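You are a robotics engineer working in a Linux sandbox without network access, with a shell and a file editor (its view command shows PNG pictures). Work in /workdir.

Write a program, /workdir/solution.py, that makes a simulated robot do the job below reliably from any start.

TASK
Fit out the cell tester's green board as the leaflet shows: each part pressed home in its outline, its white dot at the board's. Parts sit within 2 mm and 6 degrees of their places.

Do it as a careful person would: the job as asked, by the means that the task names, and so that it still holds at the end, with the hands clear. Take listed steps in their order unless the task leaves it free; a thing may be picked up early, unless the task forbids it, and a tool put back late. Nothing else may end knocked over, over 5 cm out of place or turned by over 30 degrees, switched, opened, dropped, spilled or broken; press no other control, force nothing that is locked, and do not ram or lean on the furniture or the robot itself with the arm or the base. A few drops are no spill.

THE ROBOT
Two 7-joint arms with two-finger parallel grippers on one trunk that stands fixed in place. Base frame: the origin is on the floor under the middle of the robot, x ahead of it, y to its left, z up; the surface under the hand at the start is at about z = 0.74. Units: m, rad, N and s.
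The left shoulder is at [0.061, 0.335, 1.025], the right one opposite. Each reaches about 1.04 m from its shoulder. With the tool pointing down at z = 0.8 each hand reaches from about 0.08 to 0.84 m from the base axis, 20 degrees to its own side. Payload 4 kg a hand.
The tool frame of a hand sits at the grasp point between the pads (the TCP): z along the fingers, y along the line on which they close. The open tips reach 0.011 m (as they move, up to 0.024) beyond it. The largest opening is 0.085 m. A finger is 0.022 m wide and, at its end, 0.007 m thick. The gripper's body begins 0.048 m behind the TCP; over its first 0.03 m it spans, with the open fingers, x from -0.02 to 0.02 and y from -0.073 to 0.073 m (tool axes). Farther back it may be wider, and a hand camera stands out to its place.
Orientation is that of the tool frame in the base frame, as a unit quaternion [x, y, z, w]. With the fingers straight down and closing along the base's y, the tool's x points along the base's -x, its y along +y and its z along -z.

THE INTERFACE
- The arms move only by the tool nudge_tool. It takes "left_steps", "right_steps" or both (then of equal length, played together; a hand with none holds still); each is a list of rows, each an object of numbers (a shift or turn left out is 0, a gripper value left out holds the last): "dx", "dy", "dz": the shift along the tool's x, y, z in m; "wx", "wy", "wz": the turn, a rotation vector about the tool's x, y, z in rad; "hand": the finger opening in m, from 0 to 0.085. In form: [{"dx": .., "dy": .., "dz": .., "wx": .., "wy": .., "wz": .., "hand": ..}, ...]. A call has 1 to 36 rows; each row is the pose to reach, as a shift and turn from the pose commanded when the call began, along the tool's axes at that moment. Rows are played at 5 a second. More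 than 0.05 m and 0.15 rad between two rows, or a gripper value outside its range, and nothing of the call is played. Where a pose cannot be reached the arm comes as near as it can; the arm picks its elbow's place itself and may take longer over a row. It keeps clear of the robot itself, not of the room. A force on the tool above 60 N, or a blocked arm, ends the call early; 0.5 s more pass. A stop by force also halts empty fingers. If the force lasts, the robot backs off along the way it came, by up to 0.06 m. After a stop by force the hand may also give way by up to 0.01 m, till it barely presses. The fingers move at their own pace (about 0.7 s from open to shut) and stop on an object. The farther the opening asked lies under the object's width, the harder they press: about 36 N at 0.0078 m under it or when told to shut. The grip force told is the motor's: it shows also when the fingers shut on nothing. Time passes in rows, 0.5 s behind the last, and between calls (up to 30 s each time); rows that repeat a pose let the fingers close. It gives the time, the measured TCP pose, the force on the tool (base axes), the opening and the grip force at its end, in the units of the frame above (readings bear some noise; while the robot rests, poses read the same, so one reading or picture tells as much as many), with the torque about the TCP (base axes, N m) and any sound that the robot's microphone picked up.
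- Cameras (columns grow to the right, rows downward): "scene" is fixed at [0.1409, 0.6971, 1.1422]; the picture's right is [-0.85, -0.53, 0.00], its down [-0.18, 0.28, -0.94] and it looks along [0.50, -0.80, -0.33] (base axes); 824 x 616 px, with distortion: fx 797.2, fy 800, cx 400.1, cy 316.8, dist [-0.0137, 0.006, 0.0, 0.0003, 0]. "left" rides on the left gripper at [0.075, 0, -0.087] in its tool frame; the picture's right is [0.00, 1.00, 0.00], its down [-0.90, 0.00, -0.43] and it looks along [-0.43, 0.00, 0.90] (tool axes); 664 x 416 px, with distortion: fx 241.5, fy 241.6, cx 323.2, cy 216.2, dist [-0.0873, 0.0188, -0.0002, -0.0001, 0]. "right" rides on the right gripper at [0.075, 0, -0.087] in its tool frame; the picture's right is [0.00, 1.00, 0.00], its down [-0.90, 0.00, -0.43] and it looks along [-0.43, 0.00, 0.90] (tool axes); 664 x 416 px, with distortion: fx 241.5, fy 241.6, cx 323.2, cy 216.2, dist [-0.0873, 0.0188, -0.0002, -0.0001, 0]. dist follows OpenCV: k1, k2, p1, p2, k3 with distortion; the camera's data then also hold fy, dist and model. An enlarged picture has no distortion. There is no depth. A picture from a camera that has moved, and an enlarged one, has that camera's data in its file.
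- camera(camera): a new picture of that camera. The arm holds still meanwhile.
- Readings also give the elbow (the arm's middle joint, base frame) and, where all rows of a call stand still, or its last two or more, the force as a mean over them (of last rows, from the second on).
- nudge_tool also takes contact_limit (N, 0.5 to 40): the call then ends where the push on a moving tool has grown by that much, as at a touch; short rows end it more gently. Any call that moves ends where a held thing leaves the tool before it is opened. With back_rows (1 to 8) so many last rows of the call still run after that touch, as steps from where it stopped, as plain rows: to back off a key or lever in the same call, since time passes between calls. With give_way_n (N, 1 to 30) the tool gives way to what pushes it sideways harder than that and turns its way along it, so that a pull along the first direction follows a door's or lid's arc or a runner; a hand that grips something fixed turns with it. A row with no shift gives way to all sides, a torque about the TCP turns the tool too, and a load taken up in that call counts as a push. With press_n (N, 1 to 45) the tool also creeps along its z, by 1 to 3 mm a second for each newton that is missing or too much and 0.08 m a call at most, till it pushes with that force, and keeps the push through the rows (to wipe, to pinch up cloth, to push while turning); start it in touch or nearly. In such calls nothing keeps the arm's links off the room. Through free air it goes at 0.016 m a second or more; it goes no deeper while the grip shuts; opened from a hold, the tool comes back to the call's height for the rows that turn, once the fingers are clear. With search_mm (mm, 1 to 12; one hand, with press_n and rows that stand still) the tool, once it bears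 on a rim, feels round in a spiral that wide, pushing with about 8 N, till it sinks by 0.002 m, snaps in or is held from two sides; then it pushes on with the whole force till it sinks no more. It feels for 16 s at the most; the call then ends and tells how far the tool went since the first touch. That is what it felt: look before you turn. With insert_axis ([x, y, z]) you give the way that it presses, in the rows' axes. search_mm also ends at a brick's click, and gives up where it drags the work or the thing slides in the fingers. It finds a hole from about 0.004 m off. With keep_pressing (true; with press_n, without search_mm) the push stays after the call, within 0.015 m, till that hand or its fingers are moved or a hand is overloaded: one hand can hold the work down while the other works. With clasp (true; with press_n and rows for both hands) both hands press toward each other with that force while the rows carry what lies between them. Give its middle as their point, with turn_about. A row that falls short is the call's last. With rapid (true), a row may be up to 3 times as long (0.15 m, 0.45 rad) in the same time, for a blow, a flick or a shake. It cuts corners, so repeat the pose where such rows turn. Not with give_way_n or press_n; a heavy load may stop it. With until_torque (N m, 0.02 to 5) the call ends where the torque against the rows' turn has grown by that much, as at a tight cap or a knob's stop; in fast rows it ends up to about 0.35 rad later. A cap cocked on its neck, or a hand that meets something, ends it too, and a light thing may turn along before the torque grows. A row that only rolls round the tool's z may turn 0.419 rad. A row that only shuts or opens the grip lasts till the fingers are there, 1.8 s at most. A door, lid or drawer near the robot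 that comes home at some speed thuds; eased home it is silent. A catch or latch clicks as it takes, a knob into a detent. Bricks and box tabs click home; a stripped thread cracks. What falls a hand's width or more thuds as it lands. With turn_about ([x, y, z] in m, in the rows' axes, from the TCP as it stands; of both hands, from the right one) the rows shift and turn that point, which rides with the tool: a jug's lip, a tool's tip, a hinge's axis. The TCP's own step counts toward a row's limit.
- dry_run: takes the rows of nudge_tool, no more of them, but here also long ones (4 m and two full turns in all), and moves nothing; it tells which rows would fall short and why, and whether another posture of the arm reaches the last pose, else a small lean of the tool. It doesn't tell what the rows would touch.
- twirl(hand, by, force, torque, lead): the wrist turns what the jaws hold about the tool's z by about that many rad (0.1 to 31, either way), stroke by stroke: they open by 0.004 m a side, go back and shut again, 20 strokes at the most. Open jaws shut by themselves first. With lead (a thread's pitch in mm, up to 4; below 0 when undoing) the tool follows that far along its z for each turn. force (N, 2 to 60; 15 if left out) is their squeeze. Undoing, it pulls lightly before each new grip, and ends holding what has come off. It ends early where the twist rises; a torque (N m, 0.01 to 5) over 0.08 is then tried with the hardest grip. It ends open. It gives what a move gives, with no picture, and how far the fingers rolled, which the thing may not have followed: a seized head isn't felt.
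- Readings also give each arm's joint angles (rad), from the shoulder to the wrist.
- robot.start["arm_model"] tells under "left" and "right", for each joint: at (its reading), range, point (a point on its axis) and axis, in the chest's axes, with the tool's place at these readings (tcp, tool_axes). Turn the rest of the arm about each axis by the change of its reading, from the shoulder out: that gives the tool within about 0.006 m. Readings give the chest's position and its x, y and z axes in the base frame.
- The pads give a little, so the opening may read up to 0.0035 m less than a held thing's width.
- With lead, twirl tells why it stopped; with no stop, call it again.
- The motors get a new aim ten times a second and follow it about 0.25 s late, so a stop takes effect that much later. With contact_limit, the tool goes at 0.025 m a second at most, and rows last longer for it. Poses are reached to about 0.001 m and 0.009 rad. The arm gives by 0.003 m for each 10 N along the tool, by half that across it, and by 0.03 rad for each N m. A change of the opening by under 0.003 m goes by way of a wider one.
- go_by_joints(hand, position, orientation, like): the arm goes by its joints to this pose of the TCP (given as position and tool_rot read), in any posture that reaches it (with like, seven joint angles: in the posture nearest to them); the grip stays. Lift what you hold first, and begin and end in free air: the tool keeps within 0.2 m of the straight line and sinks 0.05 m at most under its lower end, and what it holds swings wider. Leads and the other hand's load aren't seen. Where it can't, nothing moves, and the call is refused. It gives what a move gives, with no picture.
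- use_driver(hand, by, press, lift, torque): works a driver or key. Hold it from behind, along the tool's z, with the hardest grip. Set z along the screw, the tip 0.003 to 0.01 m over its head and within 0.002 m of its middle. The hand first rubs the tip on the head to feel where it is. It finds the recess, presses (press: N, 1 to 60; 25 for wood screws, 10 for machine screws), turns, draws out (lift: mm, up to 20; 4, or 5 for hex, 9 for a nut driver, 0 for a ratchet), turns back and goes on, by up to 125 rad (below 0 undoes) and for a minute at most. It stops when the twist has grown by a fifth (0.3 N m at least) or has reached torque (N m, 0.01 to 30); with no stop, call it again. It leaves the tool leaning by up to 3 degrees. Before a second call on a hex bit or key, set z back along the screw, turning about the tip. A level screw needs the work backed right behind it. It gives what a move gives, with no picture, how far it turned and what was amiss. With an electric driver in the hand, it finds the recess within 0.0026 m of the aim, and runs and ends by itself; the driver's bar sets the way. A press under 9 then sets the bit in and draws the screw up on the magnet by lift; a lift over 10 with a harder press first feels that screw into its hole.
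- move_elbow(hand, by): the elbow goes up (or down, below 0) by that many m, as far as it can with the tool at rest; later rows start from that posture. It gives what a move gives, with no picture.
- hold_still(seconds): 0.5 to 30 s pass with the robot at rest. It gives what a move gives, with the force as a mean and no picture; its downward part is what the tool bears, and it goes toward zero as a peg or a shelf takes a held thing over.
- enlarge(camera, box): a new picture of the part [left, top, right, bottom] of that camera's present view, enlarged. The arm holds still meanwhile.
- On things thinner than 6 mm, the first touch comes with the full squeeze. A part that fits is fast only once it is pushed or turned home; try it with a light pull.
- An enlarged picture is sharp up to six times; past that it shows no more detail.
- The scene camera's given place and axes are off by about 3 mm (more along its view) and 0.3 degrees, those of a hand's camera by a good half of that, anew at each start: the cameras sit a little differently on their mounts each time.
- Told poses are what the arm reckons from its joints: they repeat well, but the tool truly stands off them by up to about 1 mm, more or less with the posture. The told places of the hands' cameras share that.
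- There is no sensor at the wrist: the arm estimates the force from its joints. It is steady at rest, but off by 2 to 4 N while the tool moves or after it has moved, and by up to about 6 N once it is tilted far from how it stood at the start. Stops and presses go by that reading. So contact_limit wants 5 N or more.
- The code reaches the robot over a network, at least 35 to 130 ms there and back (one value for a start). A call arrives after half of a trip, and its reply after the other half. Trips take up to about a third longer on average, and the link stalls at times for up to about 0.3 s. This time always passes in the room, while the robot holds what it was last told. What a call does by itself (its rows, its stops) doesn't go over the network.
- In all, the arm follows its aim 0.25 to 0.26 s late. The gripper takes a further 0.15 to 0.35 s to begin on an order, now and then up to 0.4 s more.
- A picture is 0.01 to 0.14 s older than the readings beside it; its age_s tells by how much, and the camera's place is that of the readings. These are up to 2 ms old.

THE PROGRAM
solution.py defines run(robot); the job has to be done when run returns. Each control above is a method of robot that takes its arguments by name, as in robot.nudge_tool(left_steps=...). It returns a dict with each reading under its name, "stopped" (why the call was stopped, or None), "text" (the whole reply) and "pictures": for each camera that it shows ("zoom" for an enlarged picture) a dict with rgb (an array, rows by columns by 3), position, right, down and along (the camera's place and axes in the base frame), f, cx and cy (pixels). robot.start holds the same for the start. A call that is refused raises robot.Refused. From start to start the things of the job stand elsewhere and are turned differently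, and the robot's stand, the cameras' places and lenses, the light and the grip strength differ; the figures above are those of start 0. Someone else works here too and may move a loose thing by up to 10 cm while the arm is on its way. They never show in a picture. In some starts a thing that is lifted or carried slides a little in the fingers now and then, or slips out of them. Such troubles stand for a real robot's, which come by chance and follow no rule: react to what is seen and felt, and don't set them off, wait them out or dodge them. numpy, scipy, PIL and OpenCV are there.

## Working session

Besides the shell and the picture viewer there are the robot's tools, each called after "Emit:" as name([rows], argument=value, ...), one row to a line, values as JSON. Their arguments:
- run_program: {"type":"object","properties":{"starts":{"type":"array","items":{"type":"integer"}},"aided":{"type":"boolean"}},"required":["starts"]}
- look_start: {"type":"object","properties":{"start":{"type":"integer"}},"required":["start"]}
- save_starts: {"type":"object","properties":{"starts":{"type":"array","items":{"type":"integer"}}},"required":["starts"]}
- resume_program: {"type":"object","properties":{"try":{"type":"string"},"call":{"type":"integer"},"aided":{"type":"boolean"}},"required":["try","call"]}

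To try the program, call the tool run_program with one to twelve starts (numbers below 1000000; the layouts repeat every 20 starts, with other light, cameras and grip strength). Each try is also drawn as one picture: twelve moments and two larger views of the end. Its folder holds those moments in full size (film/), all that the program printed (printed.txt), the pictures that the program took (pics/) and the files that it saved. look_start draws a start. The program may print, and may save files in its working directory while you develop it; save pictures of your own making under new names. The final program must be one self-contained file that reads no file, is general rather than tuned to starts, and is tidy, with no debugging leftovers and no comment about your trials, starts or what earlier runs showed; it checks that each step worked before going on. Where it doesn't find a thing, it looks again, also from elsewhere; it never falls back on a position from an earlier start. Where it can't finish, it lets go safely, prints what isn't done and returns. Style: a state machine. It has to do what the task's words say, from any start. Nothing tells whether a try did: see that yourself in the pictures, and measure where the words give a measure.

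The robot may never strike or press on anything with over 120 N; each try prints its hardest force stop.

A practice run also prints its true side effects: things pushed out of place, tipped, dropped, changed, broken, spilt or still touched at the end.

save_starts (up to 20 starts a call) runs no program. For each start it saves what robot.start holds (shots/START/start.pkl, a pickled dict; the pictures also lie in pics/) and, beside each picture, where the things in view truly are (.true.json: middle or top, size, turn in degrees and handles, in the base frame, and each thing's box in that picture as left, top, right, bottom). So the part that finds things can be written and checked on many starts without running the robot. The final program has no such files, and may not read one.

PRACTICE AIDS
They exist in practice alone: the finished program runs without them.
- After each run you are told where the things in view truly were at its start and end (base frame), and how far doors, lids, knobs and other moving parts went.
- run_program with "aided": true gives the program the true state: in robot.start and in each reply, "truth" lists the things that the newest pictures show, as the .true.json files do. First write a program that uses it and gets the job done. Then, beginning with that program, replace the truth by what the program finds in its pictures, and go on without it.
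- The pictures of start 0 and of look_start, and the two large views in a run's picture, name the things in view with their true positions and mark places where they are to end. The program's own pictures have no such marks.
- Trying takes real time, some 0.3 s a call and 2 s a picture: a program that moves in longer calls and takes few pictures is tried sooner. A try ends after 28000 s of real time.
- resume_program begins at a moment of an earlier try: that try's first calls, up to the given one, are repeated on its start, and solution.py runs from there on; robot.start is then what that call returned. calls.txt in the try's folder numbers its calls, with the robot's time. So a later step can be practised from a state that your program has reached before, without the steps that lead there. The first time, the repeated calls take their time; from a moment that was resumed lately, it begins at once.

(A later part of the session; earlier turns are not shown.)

```bash
cd /workdir; cat src/50_arm* src/60_world*
```

```text
# ---------------------------------------------------------------- the arms

DOWN = np.diag([-1.0, 1.0, -1.0])
WIDE = 0.085
PAD_HALF_WIDTH = 11 * MM


def tip_reach(opening):
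    """How far the finger tips stand beyond the TCP at this opening."""
    return math.sqrt(0.0575 ** 2 - (opening / 2 - 0.0057) ** 2) - 0.033


@functools.lru_cache(maxsize=512)
def hand_boxes(opening, spare=0.0):
    """The boxes that fill a hand as it opens by so much more, in its tool frame; the first four are the fingers."""
    inner, outer, tip = opening / 2 / MM, (opening + spare) / 2 / MM, tip_reach(opening) / MM
    parts = [((-11, inner, tip - 37.5), (11, outer + 6.9, tip)),
             ((-7, inner + 6.9, tip - 45), (7, outer + 13.8, tip - 6.5)),
             ((-14, inner, tip - 62), (14, outer + 24, tip - 38)),
             ((-20, inner - 2, -60), (20, min(outer + 45, 75), tip - 47))]
    sides = [np.array(part) * (1, side, 1) for part in parts for side in (-1, 1)]
    return Boxes.between(*sides, ((-20, -75, -100), (20, 75, -48)), ((-40, -45, -140), (40, 45, -62)),
                         ((-62, -22, -125), (-30, 22, -70)), ((-48, -48, -200), (90, 48, -135)),
                         ((-48, -48, -360), (48, 48, -200)), ((55, -24, -120), (102, 24, -78)))


def pad_shape(opening):
    """The edges of the two pads that a hand's own camera sees."""
    w, tip = opening / 2 / MM, tip_reach(opening) / MM
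    shape = Shape()
    for side in (-1, 1):
        inward = -side * EY
        for x, y, a, b in ((11, w, EX, inward), (11, w + 1.55, EX, EX), (11, w + 6.6, EX, -inward), (-11, w, -EX, inward)):
            shape.add_edge(shape.along((x, side * y, tip - 36), (x, side * y, tip - 6)), EZ, a, b)
        shape.add_edge(shape.along((6, side * (w + 0.5), tip - 5), (6, side * (w + 6.2), tip - 5)), EY, EX, EZ, 5)
        shape.add_edge(shape.along((11, side * (w + 2), tip - 37.5), (11, side * (w + 6.2), tip - 37.5)), EY, EX, -EZ)
        shape.add_edge(shape.along((-6, side * w, tip), (5, side * w, tip)), EX, EZ, inward)
    return shape


def tool_axes(yaw, lean=(0, 0, 0)):
    return turn(lean) @ turn(yaw * EZ) @ DOWN


def lean_and_yaw(axes):
    lean = swing(-EZ, axes[:, 2])
    upright = turn(-lean) @ axes @ DOWN
    return lean, math.atan2(upright[1, 0], upright[0, 0])


def wrapped(angle):
    return (angle + math.pi) % (2 * math.pi) - math.pi


def straight(start, end, step=0.048, angle=0.14):
    """Poses along the straight way between two poses, without the first."""
    shift, spin = end[:3, 3] - start[:3, 3], turn_vector(end[:3, :3] @ start[:3, :3].T)
    count = max(1, math.ceil(max(np.linalg.norm(shift) / step, np.linalg.norm(spin) / angle)))
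    return [frame(turn(spin * k / count) @ start[:3, :3], start[:3, 3] + shift * k / count) for k in range(1, count + 1)]


def back(pose, distance):
    """A pose drawn back along the tool's axis."""
    return pose @ frame(None, -distance * EZ)


class Trouble(Exception):
    """A step did not work out."""


class Arm:
    """One arm with its hand and camera. Poses are those of the TCP as the arm tells them.

    load is the part in the hand, if any, and held is its pose in the tool frame.
    """

    def __init__(self, link, name):
        self.link, self.name = link, name
        self.side = 1 if name == "left" else -1
        self.aim = self.pose
        self.lens = link.robot.start["pictures"][name]
        self.camera = inverse(self.pose) @ View(self.lens).pose
        self.calibrated = self.resting = False
        self.gain = 1.0
        self.load, self.held = None, np.eye(4)
        model = link.robot.start["arm_model"][name]
        joints = np.array(model["point"])
        chest = frame(np.transpose(link.readings["chest axes"]), link.readings["chest position"])
        self.shoulder = apply(chest, [*joints[0, :2], joints[1, 2]])
        self.upper, self.lower = (np.linalg.norm(joints[k + 2] - joints[k]) for k in (1, 3))
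        self.wrist = np.linalg.norm(model["tcp"] - joints[5])

    def reading(self, key):
        return self.link.readings[f"{self.name}_{key}"]

    @property
    def pose(self):
        return frame(Rotation.from_quat(self.reading("tool_rot")).as_matrix(), self.reading("position"))

    @property
    def width(self):
        return self.reading("gripper_width")

    @property
    def force(self):
        return np.array(self.reading("wrist_force"))

    @property
    def shape(self):
        return hand_boxes(round(max(self.width, 0.0), 4))

    @property
    def body(self):
        """The boxes of the hand and of what it holds."""
        return self.shape + self.load.kind.boxes.at(self.held) if self.load else self.shape

    @property
    def eye(self):
        return apply(self.pose, self.camera[:3, 3])

    def posture(self, poses):
        """With the elbow up: the arm's stretch, the wrist's bend and roll, and the last joint's angle."""
        def dot(a, b):
            return (a * b).sum(-1, keepdims=True)

        x, y, z, place = np.moveaxis(np.asarray(poses)[..., :3, :], -1, 0)
        line = place - self.wrist * z - self.shoulder
        stretch = np.sqrt(dot(line, line))
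        line = line / stretch
        up = unit(EZ - line[..., 2:] * line)
        cosine = np.clip((self.lower ** 2 + stretch ** 2 - self.upper ** 2) / (2 * self.lower * stretch), -1, 1)
        sine = np.sqrt(1 - cosine ** 2)
        forearm, below = cosine * line - sine * up, -sine * line - cosine * up
        angles = (np.arccos(np.clip(dot(forearm, z), -1, 1)), np.arctan2(dot(np.cross(below, z), forearm), dot(below, z)),
                  self.side * np.arctan2(-dot(forearm, y), dot(forearm, x)))
        return [value[..., 0] for value in (stretch, *angles)]

    def strain(self, poses):
        """How awkward poses are: 0 for an easy one, infinite for one out of reach."""
        stretch, bend, roll, last = self.posture(poses)
        spare = self.upper + self.lower - stretch
        excesses = (0.04 - spare) / 0.03, (bend - 1.75) / 0.2, (0.55 - bend) / 0.25, abs(roll) - 1.4, (abs(last) - 2.5) / 0.4
        possible = (spare > 0.008) & (stretch > 0.27) & (bend > 0.2) & (bend < 1.97) & (abs(roll) < 2.3)
        return np.where(possible, (np.maximum(excesses, 0) ** 2).sum(0), np.inf)

    def within_reach(self, pose, spare=0.02):
        """A pose, pulled level toward the shoulder as far as the arm's length demands."""
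        line = back(pose, self.wrist)[:3, 3] - self.shoulder
        radius = math.sqrt(max((self.upper + self.lower - spare) ** 2 - line[2] ** 2, 0.01))
        return shifted(pose, -max(math.hypot(*line[:2]) - radius, 0) * unit(line * (1, 1, 0)))

    def rows(self, poses, opening=None):
        rows, before = [], np.zeros(3)
        for step in inverse(self.aim) @ np.array(poses):
            spin = turn_vector(step[:3, :3])
            before = min((spin + 2 * math.pi * k * unit(spin) for k in (0, -1, 1)), key=lambda way: np.linalg.norm(way - before))
            row = dict(zip(("dx", "dy", "dz", "wx", "wy", "wz"), map(float, (*step[:3, 3], *before))))
            rows.append(row if opening is None else dict(row, hand=float(np.clip(opening, 0, WIDE))))
        return rows

    def would_reach(self, poses):
        """Asks the robot whether the arm can follow these poses."""
        stride = math.ceil(len(poses) / 34)
        try:
            reply = self.link.robot.dry_run(**{f"{self.name}_steps": self.rows(poses[::-1][::stride][::-1])})
        except self.link.robot.Refused:
            return False
        return "would fall short" not in reply["text"]

    def play(self, poses, opening=None, **options):
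        """Follows poses that lie one row apart. Tells whether the last one was reached unhindered."""
        while poses:
            count = len(list(itertools.takewhile(lambda pose: gap(self.aim, pose)[1] < 2.9, poses[:36])))
            batch, poses = poses[:count], poses[count:]
            reply = self.link.call("nudge_tool", **{f"{self.name}_steps": self.rows(batch, opening)}, **options)
            self.resting, self.aim = False, batch[-1]
            if reply["stopped"] or "out of reach" in reply["text"] or "press_n" in options:
                self.rest()
                self.aim = self.pose
                off, askew = gap(self.aim, batch[-1])
                if reply["stopped"] or off > 0.006 or askew > 0.05:
                    return False
        return True

    def rest(self):
        """Waits till the arm stands still."""
        for _ in range(0 if self.resting else 8):
            before = self.pose
            self.link.call("hold_still", seconds=0.5)
            if gap(before, self.pose)[0] < 0.3 * MM:
                break
        self.resting = True

    def go(self, pose, opening=None, step=0.048, **options):
        return self.play(straight(self.aim, pose, step), opening, **options)

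    def settle(self, pose, tolerance=0.4 * MM, **options):
        """Goes to a pose nearby, and takes up what the joints lag behind. Tells whether nothing hindered it."""
        for _ in range(4):
            self.rest()
            self.aim = self.pose
            off, askew = gap(self.aim, pose)
            if off < tolerance and askew < 15 * tolerance:
                break
            if not self.go(pose, step=0.01, **options):
                return False
        return True

    def grip(self, opening):
        self.play([self.aim] * 2, opening)

    def pixel(self, points):
        """Where points appear in this hand's plain picture."""
        local = apply(inverse(self.pose @ self.camera), points)
        flat = local[..., :2] / np.maximum(local[..., 2:], 1e-3)
        r2 = np.minimum((flat ** 2).sum(-1, keepdims=True), 4)
        k1, k2 = self.lens.get("dist", (0, 0))[:2]
        return flat * (1 + k1 * r2 + k2 * r2 ** 2) * self.lens["f"] + (self.lens["cx"], self.lens["cy"])

    def look(self, point, radius):
        """An enlarged picture that shows about this much round a point."""
        self.rest()
        size = np.array(self.lens["rgb"].shape[1::-1])
        distance = np.linalg.norm(point - self.eye)
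        half = np.clip(self.lens["f"] * radius / distance / size[1], 1 / 12, 1 / 2) * size
        centre = np.clip(self.pixel(point), half, size - half)
        box = [int(round(value)) for value in (*(centre - half), *(centre + half))]
        picture = self.link.call("enlarge", camera=self.name, box=box)["pictures"]["zoom"]
        other = self.link.other(self)
        cover = self.shape[:6].at(self.pose) + other.shape.at(other.pose)
        return View(picture, self.pose @ self.camera, cover.grown(0.2 * MM), self.gain)

    def calibrate(self):
        """Finds out how the camera really sits, from where it sees the hand's own pads."""
        view = self.look(apply(self.pose, (0.011, 0, 0.003)), 0.03)
        view.cover = Boxes()
        pads, hold = pad_shape(self.width), stiffness(0.003, 0.004, self.pose[:3, :3])
        starts = [self.pose @ frame(None, np.array(step) * MM) for step in itertools.product((-2, 2), (-2.5, 0, 2.5), (-3, 0, 3))]
        fits = [fit(pads, start, [view], (2, 1.4, 1, 0.6, 0.4), hold, self.pose) for start in starts]
        seen = max(fits, key=lambda pose: edge_share(pads, pose, [view]))
        self.calibrated = edge_share(pads, seen, [view]) > 0.7
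        if self.calibrated:
            self.camera = inverse(seen) @ view.pose


class Link:
    """The robot, with its newest readings."""

    def __init__(self, robot):
        self.robot = robot
        self.readings = dict(robot.start)
        self.arms = [Arm(self, "left"), Arm(self, "right")]

    def call(self, control, **arguments):
        reply = getattr(self.robot, control)(**arguments)
        self.readings.update(reply)
        return reply

    def other(self, arm):
        return self.arms[arm is self.arms[0]]


def plain_view(picture):
    """A camera's plain picture, freed of its distortion."""
    f, cx, cy = picture["f"], picture["cx"], picture["cy"]
    lens, ideal = (np.array([[f, 0, cx], [0, fy, cy], [0, 0, 1.0]]) for fy in (picture.get("fy", f), f))
    return View(dict(picture, rgb=cv2.undistort(picture["rgb"], lens, np.array(picture.get("dist", [0.0] * 5)), None, ideal)))


# ---------------------------------------------------------------- the bench as the robot knows it

class Part:
    """A part that has been found. It is sure once its turn about its own axis has been seen."""

    def __init__(self, kind, pose, sure=False):
        self.kind, self.pose, self.sure = kind, pose, sure
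        self.seated = False

    @property
    def middle(self):
        return apply(self.pose, self.kind.middle)


class Slot:
    """A place on the board."""

    def __init__(self, name, x, y):
        self.kind = KINDS[name]
        self.local = frame(None, np.array([x, y, SOCKET_HEIGHT]) * MM)
        self.lead_in = (SHAFT_TOP - SOCKET_HEIGHT if name == "knob" else 6) * MM
        self.part = None
        self.troubles = 0
        self.done = False


class World:
    def __init__(self, board):
        self.board = board
        self.trays = []
        self.leaflet = Boxes()
        self.parts = []
        self.slots = [Slot(*entry) for entry in LEAFLET]

    @property
    def level(self):
        return self.board[2, 3] - BOARD_HEIGHT

    def move_board(self, pose):
        for part in self.parts:
            if part.seated:
                part.pose = pose @ inverse(self.board) @ part.pose
        self.board = pose

    def furniture(self):
        boxes = Boxes(frame(None, (0.9, 0, self.level - 0.05)), (0.65, 1.2, 0.05)) + self.leaflet + BOARD.solid.at(self.board)
        return sum((tray.solid.at(pose) for tray, pose in self.trays), boxes)

    def part_boxes(self, without=None):
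        return sum((part.kind.boxes.at(part.pose) for part in self.parts if part is not without), Boxes())

    def obstacles(self, without=None):
        return self.furniture() + self.part_boxes(without)

    def free_spot(self, without=None):
        """A place on the table in front of the board with room round it."""
        x, y = self.board[:2, 3]
        spots = np.array([(x - ahead, y + aside, self.level + 0.02) for ahead in (0.14, 0.17) for aside in np.arange(-0.2, 0.21, 0.02)])
        room = self.obstacles(without)[1:].distances(spots).min(1)
        return spots[np.argmin(abs(spots[:, 1]) + 20 * np.maximum(0.05 - room, 0))]

    def loose(self, kind):
        return [part for part in self.parts if part.kind is kind and not part.seated]

    def missing(self, kind):
        return sum(slot.kind is kind and not slot.part for slot in self.slots) - len(self.loose(kind))

    def seats(self, slot):
        """The poses in which a part sits right in a slot."""
        count = slot.kind.symmetry or 12
        return [self.board @ slot.local @ frame(turn(EZ * 2 * math.pi * k / count)) for k in range(count)]

    def holders(self, kind):
        """The poses of a part that stands in one of the trays' holders for its kind."""
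        return [pose @ frame(None, np.array([x, y, SOCKET_HEIGHT + 1]) * MM) for tray, pose in self.trays
                for name, (x, y) in zip(TRAY_KINDS[TRAYS.index(tray)], TRAY_SPOTS) if name == kind.name]

    def rested(self, kind, pose, eye):
        """A sighted pose, moved along the line of sight till the part rests on the table or a tray.

        A part that is seen well above them, as on a holder or the board, stays as it is.
        """
        if any(gap(kind.twin(pose, holder), holder)[0] < 0.005 for holder in self.holders(kind) if kind.name == "card"):
            return pose
        ray = apply(pose, kind.middle) - eye
        corners = apply(pose, kind.corners)
        steps = np.linspace(-0.06, 0.06, 241)
        tried = corners + steps[:, None, None] * ray
        heights = tried[..., 2] - self.level
        for _, tray in self.trays:
            heights -= TRAY_HEIGHT * (abs(apply(inverse(tray), tried)[..., :2]) < np.array([110, 95]) * MM).all(-1)
        heights = heights.min(1)
        best = np.argmin(abs(heights) + 0.1 * abs(steps * ray[2]))
        raised = (BOARD.solid.at(self.board) + sum((tray.solid[1:].at(at) for tray, at in self.trays), Boxes()))
        if abs(heights[best]) > MM or kind.boxes.room(shifted(pose, steps[best] * ray), raised)[0] < -2 * MM:
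            return pose
        return shifted(pose, steps[best] * ray)
```

```bash
cd /workdir; cat src/70_plan* src/75_pilot*
```

```text
# ---------------------------------------------------------------- planning grasps

STANDOFF = 0.05
LEAST_ROOM = 0.9 * MM
TIGHT, ROOMY = 0.005, 0.011
MOST_LEAN = 62 * DEG


class Grasps:
    """Ways to pinch a part: the tool's poses in the part's frame, the widths, and what each costs
    for merely holding the part and for pressing it home."""

    def __init__(self, poses, widths, holding, pressing):
        self.poses = np.reshape(poses, (-1, 4, 4))
        self.widths, self.holding, self.pressing = (np.atleast_1d(column) for column in (widths, holding, pressing))

    def __len__(self):
        return len(self.widths)

    def __getitem__(self, chosen):
        return Grasps(self.poses[chosen], self.widths[chosen], self.holding[chosen], self.pressing[chosen])

    def twisted(self, angle):
        return Grasps(frame(turn(angle * EZ)) @ self.poses, self.widths, self.holding, self.pressing)

    def room(self, pose, obstacles, spare=TIGHT, boxes=slice(None)):
        """How far the hand stays from obstacles, for each grasp of a part that has this pose."""
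        room = np.zeros(len(self))
        for width in set(self.widths):
            chosen = self.widths == width
            room[chosen] = hand_boxes(width, spare)[boxes].room(pose @ self.poses[chosen], obstacles)
        return room


def grip_costs(face, width, axes, place):
    """The costs of holding and of pressing with pads that touch some of a face's points."""
    x, _, z = ((face - place) @ axes).T
    tip = tip_reach(width)
    depth = np.minimum(PAD_HALF_WIDTH - abs(x), tip - z) / MM
    touched = face[(depth > 0) & (z > tip - 0.036)] / MM
    if depth.max() < 2.5 or not len(touched):
        return math.inf, math.inf
    span = np.linalg.norm(np.ptp(touched, axis=0))
    holding = (max(5.5 - depth.max(), 0) / 1.4) ** 2 + (max(11 - span, 0) / 6) ** 2
    aside = np.linalg.norm(touched.mean(0)[:2])
    slant = math.acos(np.clip(-axes[2, 2], -1, 1))
    hidden = 3.5 * (width < 0.008)
    return holding, 1.5 * holding + hidden + (aside / 4) ** 2 + (slant / 0.55) ** 2 + 0.1 * abs(place[:2] @ axes[:2, 0]) / 0.01


def grip_faces(kind):
    """For each way of pinching a kind: the closing direction, the width, and the points that the pads may touch."""
    for axis, width, half, foot, top in kind.grips:
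        angles = np.arange(12) * math.pi / 6 if axis is None else (axis * math.pi / 2, axis * math.pi / 2 + math.pi)
        for angle in angles:
            closing = turn(angle * EZ) @ EX
            u, v = np.meshgrid(np.linspace(-half, half, math.ceil(half) + 2), np.linspace(foot, top, math.ceil(top - foot) + 1))
            yield closing, width * MM, (u.reshape(-1, 1) * np.cross(EZ, closing) + v.reshape(-1, 1) * EZ) * MM


@functools.lru_cache(None)
def all_grasps(kind):
    found = []
    for closing, width, face in grip_faces(kind):
        tip = tip_reach(width)
        for angle in np.arange(-180, 180, 15) * DEG:
            along = turn(angle * closing) @ -EZ
            axes = np.stack([np.cross(closing, along), closing, along], 1)
            x, _, z = (face @ axes).T
            sideways = np.ptp(x) / 2 + PAD_HALF_WIDTH
            depths = np.arange(z.min() + 3 * MM, min(z.max() + 6.5 * MM, z.min() + 0.02), 1.5 * MM)
            for shift, depth in itertools.product((0, *(sideways - np.array([4, 6, 9]) * MM), *(np.array([4, 6, 9]) * MM - sideways)), depths):
                place = axes @ ((x.min() + x.max()) / 2 + shift, 0, depth - tip)
                costs = grip_costs(face, width, axes, place)
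                if costs[0] < 4 and ((kind.corners - place) @ along).min() > tip - 0.04:
                    found.append((frame(axes, place), width, *costs))
    return Grasps(*map(np.array, zip(*found)))


def grasps_of(part):
    """The grasps of a part; those of a lying round one close level."""
    up = part.pose[2, :3]
    round_body = part.kind.grips[0][0] is None
    return all_grasps(part.kind).twisted(math.atan2(up[1], up[0]) if round_body and abs(up[2]) < 0.99 else 0.0)


def present_grasp(kind, tool):
    """The grasp that a hand really has, from its pose in the part's frame."""
    closing = tool[:3, 1]
    _, width, face = max(grip_faces(kind), key=lambda way: way[0] @ closing)
    costs = grip_costs(face, width, tool[:3, :3], tool[:3, 3])
    return Grasps(tool, width, *np.minimum(costs, (4.0, 12.0)))


def room_cost(room, wanted=2.5 * MM, least=LEAST_ROOM):
    return np.where(room < least, np.inf, (np.maximum(wanted - room, 0) / (1.3 * MM)) ** 2)


def reach_costs(arm, grasps, pose, obstacles, own, limit=8.0, least=LEAST_ROOM):
    """What it costs an arm to take each grasp on a part that has this pose, on top of its own costs."""
    tools = pose @ grasps.poses
    lean = np.arccos(np.clip(-tools[:, 2, 2], -1, 1))
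    cost = own + arm.strain(tools) + 0.3 * arm.strain(back(tools, STANDOFF)) + np.where(lean > MOST_LEAN, np.inf, (lean / 0.8) ** 2)
    obstacles = obstacles.near(pose[:3, 3], 0.3)
    for boxes, wanted in ((slice(0, 4), 2.5 * MM), (slice(4, None), 6 * MM)):
        open_ = cost < limit
        room = grasps[open_].room(pose, obstacles, boxes=boxes)
        cost[open_] += room_cost(room - wanted + 2.5 * MM, least=least)
    return np.where(cost < limit, cost, np.inf)


Plan = collections.namedtuple("Plan", "cost arm grasp way")
Seating = collections.namedtuple("Seating", "seat")
Handover = collections.namedtuple("Handover", "pose grasp")
Resting = collections.namedtuple("Resting", "pose")


class Planner:
    """Finds how a part gets into its slot: directly, from hand to hand, or by way of the table."""

    HANDOVER_COST, RESTING_COST = 2.0, 5.0

    def __init__(self, world, link, part, slot):
        self.world, self.link, self.part, self.slot = world, link, part, slot
        self.obstacles = world.obstacles(part)
        self.grasps = grasps_of(part)

    def seating(self, arm, grasps, least=LEAST_ROOM, limit=8.0):
        """For each grasp, the cost of pressing the part home with it, and the best pose to seat it in."""
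        seats = np.array(self.world.seats(self.slot))
        costs = np.array([reach_costs(arm, grasps, seat, self.obstacles, grasps.pressing, limit, least) for seat in seats])
        return costs.min(0), seats[costs.argmin(0)]

    @functools.lru_cache(2)
    def takings(self, arm):
        """The grasps with which an arm could seat the part, with their costs."""
        grasps = self.grasps[self.grasps.pressing < 5]
        costs, _ = self.seating(arm, grasps)
        best = np.argsort(costs)[:min(500, np.isfinite(costs).sum())]
        return grasps[best], costs[best]

    def meeting(self, giver, given, taken):
        """The cheapest pose in front of the board for a part to pass between two grasps, and its cost."""
        taker = self.link.other(giver)
        left, right = (given, taken) if giver.side > 0 else (taken, given)
        apart, together = right.poses[0, :3, 2] - left.poses[0, :3, 2], right.poses[0, :3, 2] + left.poses[0, :3, 2]
        local = axes_along(apart, together + 0.01 * left.poses[0, :3, 0])
        x = self.world.board[0, 3]
        poses = []
        for pitch, bearing, roll in itertools.product((0, 25, 50, 75), (-25, 0, 25), (-20, 0, 20)):
            rotation = Rotation.from_euler("xyz", (roll, -pitch, bearing), degrees=True).as_matrix() @ axes_along(EY, -EZ) @ local.T
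            for place in itertools.product((x - 0.15, x - 0.19), (-0.08, 0, 0.08), (0.07, 0.11)):
                poses.append(frame(rotation, np.add(place, self.world.level * EZ) - rotation @ self.part.kind.middle))
        poses = np.array(poses)
        cost = 8 * (poses[:, :3] @ np.append(self.part.kind.middle, 1))[:, 2] - 8 * self.world.level
        for arm, grasp in ((giver, given), (taker, taken)):
            tools = poses @ grasp.poses[0]
            cost = cost + arm.strain(tools) + 0.3 * arm.strain(back(tools, STANDOFF)) + (np.arccos(-tools[:, 2, 2]) / 1.3) ** 2
        for k in np.argsort(cost)[:12]:
            if np.isfinite(cost[k]) and min(grasp.room(poses[k], self.obstacles)[0] for grasp in (given, taken)) >= 0.01:
                return cost[k], poses[k]
        return math.inf, None

    def passings(self, given, taken, costs):
        """What it costs to take the part with each of some grasps from a hand that holds it."""
        hand = hand_boxes(given.widths[0], TIGHT).at(given.poses[0])
        costs = np.where(taken.poses[:, :3, 2] @ given.poses[0, :3, 2] < 0.55, costs, np.inf)
        for boxes, wanted in ((slice(0, 2), 3 * MM), (slice(2, None), 5 * MM)):
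            open_ = np.isfinite(costs)
            costs[open_] += room_cost(taken[open_].room(np.eye(4), hand, ROOMY, boxes) - wanted + 2.5 * MM)
        return costs

    def hidden(self, given, taken, taker):
        """The share of the part that the giving hand hides from the taking hand's camera."""
        eye = apply(back(taken.poses[0], 0.025), taker.camera[:3, 3])
        points = self.part.kind.shape.surface(eye)[0][::3]
        return hand_boxes(given.widths[0]).at(given.poses[0]).hide(points, eye).mean()

    def handover(self, giver, grasps, costs, bound=math.inf):
        """The cheapest plan in which one of these grasps passes the part to the other hand."""
        taker = self.link.other(giver)
        taken, seating = self.takings(taker)
        pairs = []
        for k in np.argsort(costs)[:120]:
            if len(taken) and costs[k] + seating[0] + self.HANDOVER_COST < bound:
                passing = self.passings(grasps[[k]], taken, seating) + costs[k] + self.HANDOVER_COST
                pairs += [(passing[j], k, j) for j in np.argsort(passing)[:8] if np.isfinite(passing[j])]
        best = Plan(bound, None, None, None)
        for cost, k, j in sorted(pairs)[:80]:
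            if cost < best.cost:
                cost += (self.hidden(grasps[[k]], taken[[j]], taker) / 0.55) ** 3
                extra, pose = self.meeting(giver, grasps[[k]], taken[[j]])
                if cost + extra < best.cost:
                    best = Plan(cost + extra, giver, grasps[[k]], Handover(pose, taken[[j]]))
        return best

    def resting_poses(self):
        """Poses for the part on a free spot of the table in front of the board, each with its cost."""
        kind, spot = self.part.kind, self.world.free_spot(self.part)
        for up, cost in kind.rests:
            for yaw in np.arange(0, 360, 30) * DEG:
                rotation = turn(yaw * EZ) @ turn(swing(np.array(up, float), EZ))
                pose = frame(rotation, spot - rotation @ kind.middle)
                yield cost, shifted(pose, (self.world.level - kind.boxes.lowest(pose)) * EZ)

    def resting(self, arm, grasps, costs, least=LEAST_ROOM):
        """The cheapest plan in which one of these grasps sets the part down where both hands reach it."""
        chosen = np.argsort(costs)[:80]
        grasps, best = grasps[chosen], Plan(math.inf, None, None, None)
        for cost, pose in self.resting_poses():
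            total = reach_costs(arm, grasps, pose, self.obstacles, np.zeros(len(grasps)), least=least) + costs[chosen] + cost + self.RESTING_COST
            if total.min() < best.cost:
                best = Plan(total.min(), arm, grasps[[total.argmin()]], Resting(pose))
        return best

    def onward(self, options, least=LEAST_ROOM, limit=8.0, may_pass=True, may_rest=True):
        """The cheapest plan, from each arm's grasps with the costs of getting them."""
        best = Plan(math.inf, None, None, None)
        for arm, grasps, costs in options:
            seating, seats = self.seating(arm, grasps, least, limit)
            k = np.argmin(seating + costs)
            if seating[k] + costs[k] < best.cost:
                best = Plan(seating[k] + costs[k], arm, grasps[[k]], Seating(seats[k]))
        for arm, grasps, costs in options if may_rest else []:
            if best.cost > self.RESTING_COST + (costs + grasps.holding).min():
                best = min(best, self.resting(arm, grasps, costs + grasps.holding, least), key=lambda plan: plan.cost)
        for arm, grasps, costs in options if may_pass else []:
            best = min(best, self.handover(arm, grasps, costs + grasps.holding, best.cost), key=lambda plan: plan.cost)
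        return best

    def from_table(self, may_rest=True):
        """The cheapest plan that begins by picking the part up."""
        options = []
        for arm in self.link.arms:
            costs = reach_costs(arm, self.grasps, self.part.pose, self.obstacles, np.zeros(len(self.grasps)))
            tools = self.part.pose @ self.grasps.poses
            turning = np.arccos(np.clip(((tools[:, :3, :3] * arm.aim[:3, :3]).sum((1, 2)) - 1) / 2, -1, 1))
            nearby = (turning < 0.3) & (np.linalg.norm(arm.aim[:3, 3] - self.part.middle) < 0.12)
            costs += 0.05 * turning - 0.7 * nearby
            if np.isfinite(costs).any():
                options.append((arm, self.grasps[np.isfinite(costs)], costs[np.isfinite(costs)]))
        return self.onward(options, may_rest=may_rest)

    def from_hand(self, arm, grasp, may_pass=True):
        """The cheapest plan for a part that an arm holds."""
        return self.onward([(arm, grasp, np.zeros(1))], least=-0.3 * MM, limit=25.0, may_pass=may_pass)


# ---------------------------------------------------------------- moving through free air

TRAVEL_HEIGHT = 0.08


def sweep(start, end, turns):
    """Poses from one pose to another, along which place, lean and yaw change evenly."""
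    (lean, yaw), (end_lean, end_yaw) = lean_and_yaw(start[:3, :3]), lean_and_yaw(end[:3, :3])
    spin, tilt, shift = wrapped(end_yaw - yaw) + 2 * math.pi * turns, end_lean - lean, end[:3, 3] - start[:3, 3]
    count = max(3, math.ceil(max(np.linalg.norm(shift) / 0.04, (abs(spin) + np.linalg.norm(tilt)) / 0.135)))
    return np.array([frame(tool_axes(yaw + spin * t, lean + tilt * t), start[:3, 3] + shift * t)
                     for t in np.linspace(0, 1, count + 1)])


def through(poses):
    """The rows that lead through some poses, from the first."""
    return [row for start, end in zip(poses, poses[1:]) for row in straight(start, end)]


class Pilot:
    """Takes the arms from pose to pose, over the low things and round the tall ones."""

    DETOURS = np.array([(0, 0, 0), (-0.04, 0, 0.04), (-0.09, 0, 0.06), (-0.16, 0, 0.1), (0.07, 0, 0.05)])

    def __init__(self, link, world):
        self.link, self.world = link, world

    def tall_things(self, arm):
        other = self.link.other(arm)
        return self.world.leaflet + other.body.at(other.pose)

    def ways(self, arm, goal):
        """Ways to a pose at the height for travel, the best first."""
        body, tall, found = arm.body, self.tall_things(arm), []
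        wanted = min(body.room([arm.aim, goal], tall, 0.03).min(), 0.03)
        for turns, detour in itertools.product((0, -1, 1), self.DETOURS):
            way = sweep(arm.aim, goal, turns)
            way[:, :3, 3] += np.sin(np.linspace(0, math.pi, len(way)))[:, None] * detour
            way[:, 2, 3] += np.maximum(self.world.level + TRAVEL_HEIGHT - body.lowest(way), 0)
            way = np.array([arm.within_reach(pose, 0.008) for pose in way])
            last = np.unwrap(arm.posture(way)[3])
            last += 2 * math.pi * round((arm.reading("joint angles")[6] - last[0]) / (2 * math.pi))
            if abs(last[-1]) > 3.6:
                continue
            room = body.room(way, tall, 0.03).min()
            if room > min(wanted - 0.003, 0.008):
                cost = 0.02 * len(way) + 5 * np.linalg.norm(detour) + 100 * max(wanted - room, 0)
                found.append((cost + np.minimum(arm.strain(way), 10).mean() + 4 * max(abs(last[-1]) - 2.6, 0), way))
        return [way for _, way in sorted(found, key=lambda entry: entry[0])]

    def fly(self, arm, goal, opening=None):
        """Goes to a pose by the best way that the arm can follow; tells whether there was one."""
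        rows = straight(arm.aim, goal)
        if len(rows) > 2 or arm.body.room(rows, self.world.obstacles() + self.tall_things(arm)).min() < 0.004:
            ways = (through([arm.aim, way[0], *way, way[-1], goal]) for way in self.ways(arm, goal)[:5])
            rows = next((rows for rows in ways if arm.would_reach(rows)), None)
            if rows is None:
                return False
        if not arm.play(rows, opening):
            raise Trouble(f"the {arm.name} arm was held up on its way")
        return True

    def parking(self, arm, yaw):
        return frame(tool_axes(yaw), (0.34, arm.side * 0.54, self.world.level + 0.23))

    def park(self, arm):
        """Takes an arm to its own side, out of the other's way."""
        if np.linalg.norm(arm.pose[:3, 3] - self.parking(arm, 0)[:3, 3]) > 0.03:
            yaw = np.clip(arm.side * lean_and_yaw(arm.aim[:3, :3])[1] % (2 * math.pi), 1.5, 4.5) if abs(arm.posture(arm.aim)[3]) < 2 else math.pi
            any(self.fly(arm, self.parking(arm, arm.side * angle)) for angle in (yaw, 1.5, 4.5))

    def unwind(self, arm):
        """Brings an arm back to an easy posture, by its joints."""
        self.park(arm)
        pose = frame(tool_axes(math.pi), arm.pose[:3, 3])
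        like = [*self.link.robot.start[f"{arm.name}_joint angles"][:6], 0.0]
        self.link.call("go_by_joints", hand=arm.name, position=list(pose[:3, 3]),
                       orientation=list(Rotation.from_matrix(pose[:3, :3]).as_quat()), like=like)
        arm.aim = arm.pose

    def travel(self, arm, goal, opening=None, alone=True):
        """Goes to a pose; unless the two hands are to meet, the other arm makes room first."""
        other = self.link.other(arm)
        if alone and min(arm.side * (pose[1, 3] - other.pose[1, 3]) for pose in (arm.aim, goal)) < 0.4:
            self.park(other)
        if not self.fly(arm, goal, opening):
            raise Trouble(f"the {arm.name} arm finds no way")
        arm.settle(goal, 0.002)

    def vantage(self, point, distance, wish):
        """An arm and a pose from which its camera sees a point; wish prices the lines of sight."""
        leans = [(0, 0, 0), *(turn(bearing * DEG * EZ) @ EX * lean * DEG for lean in (20, 40) for bearing in range(0, 360, 45))]
        found = []
        for arm in self.link.arms:
            axes = np.array([arm.aim[:3, :3], *(tool_axes(yaw * DEG, lean) for yaw in range(0, 360, 30) for lean in leans)])
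            for sight in (turn(-angle * DEG * EY) @ EZ for angle in (4, 22)):
                poses = np.array([frame(a, point - a @ (arm.camera[:3, 3] + distance * sight)) for a in axes])
                turning = np.arccos(np.clip(((axes * arm.aim[:3, :3]).sum((1, 2)) - 1) / 2, -1, 1))
                cost = wish(axes @ sight) + arm.strain(poses) + 0.25 * turning + 0.5 * (1 + axes[:, 2, 2])
                cost += np.linalg.norm(poses[:, :3, 3] - arm.aim[:3, 3], axis=1) + 8 * np.maximum(-0.05 - arm.side * poses[:, 1, 3], 0)
                cost[arm.body.room(poses, self.world.leaflet, 0.03) < 0.02] = np.inf
                found += [(cost[k], arm, poses[k]) for k in np.argsort(cost)[:40] if np.isfinite(cost[k])]
        obstacles = self.world.obstacles()
        others = obstacles[obstacles.distances(point)[0] > 0.008]
        for _, arm, pose in sorted(found, key=lambda entry: entry[0]):
            if arm.body.room(pose, obstacles, 0.02)[0] > 0.015 and not others.hide(point[None], apply(pose, arm.camera[:3, 3]))[0]:
                return arm, pose
        raise Trouble("there is no place to look from")
```

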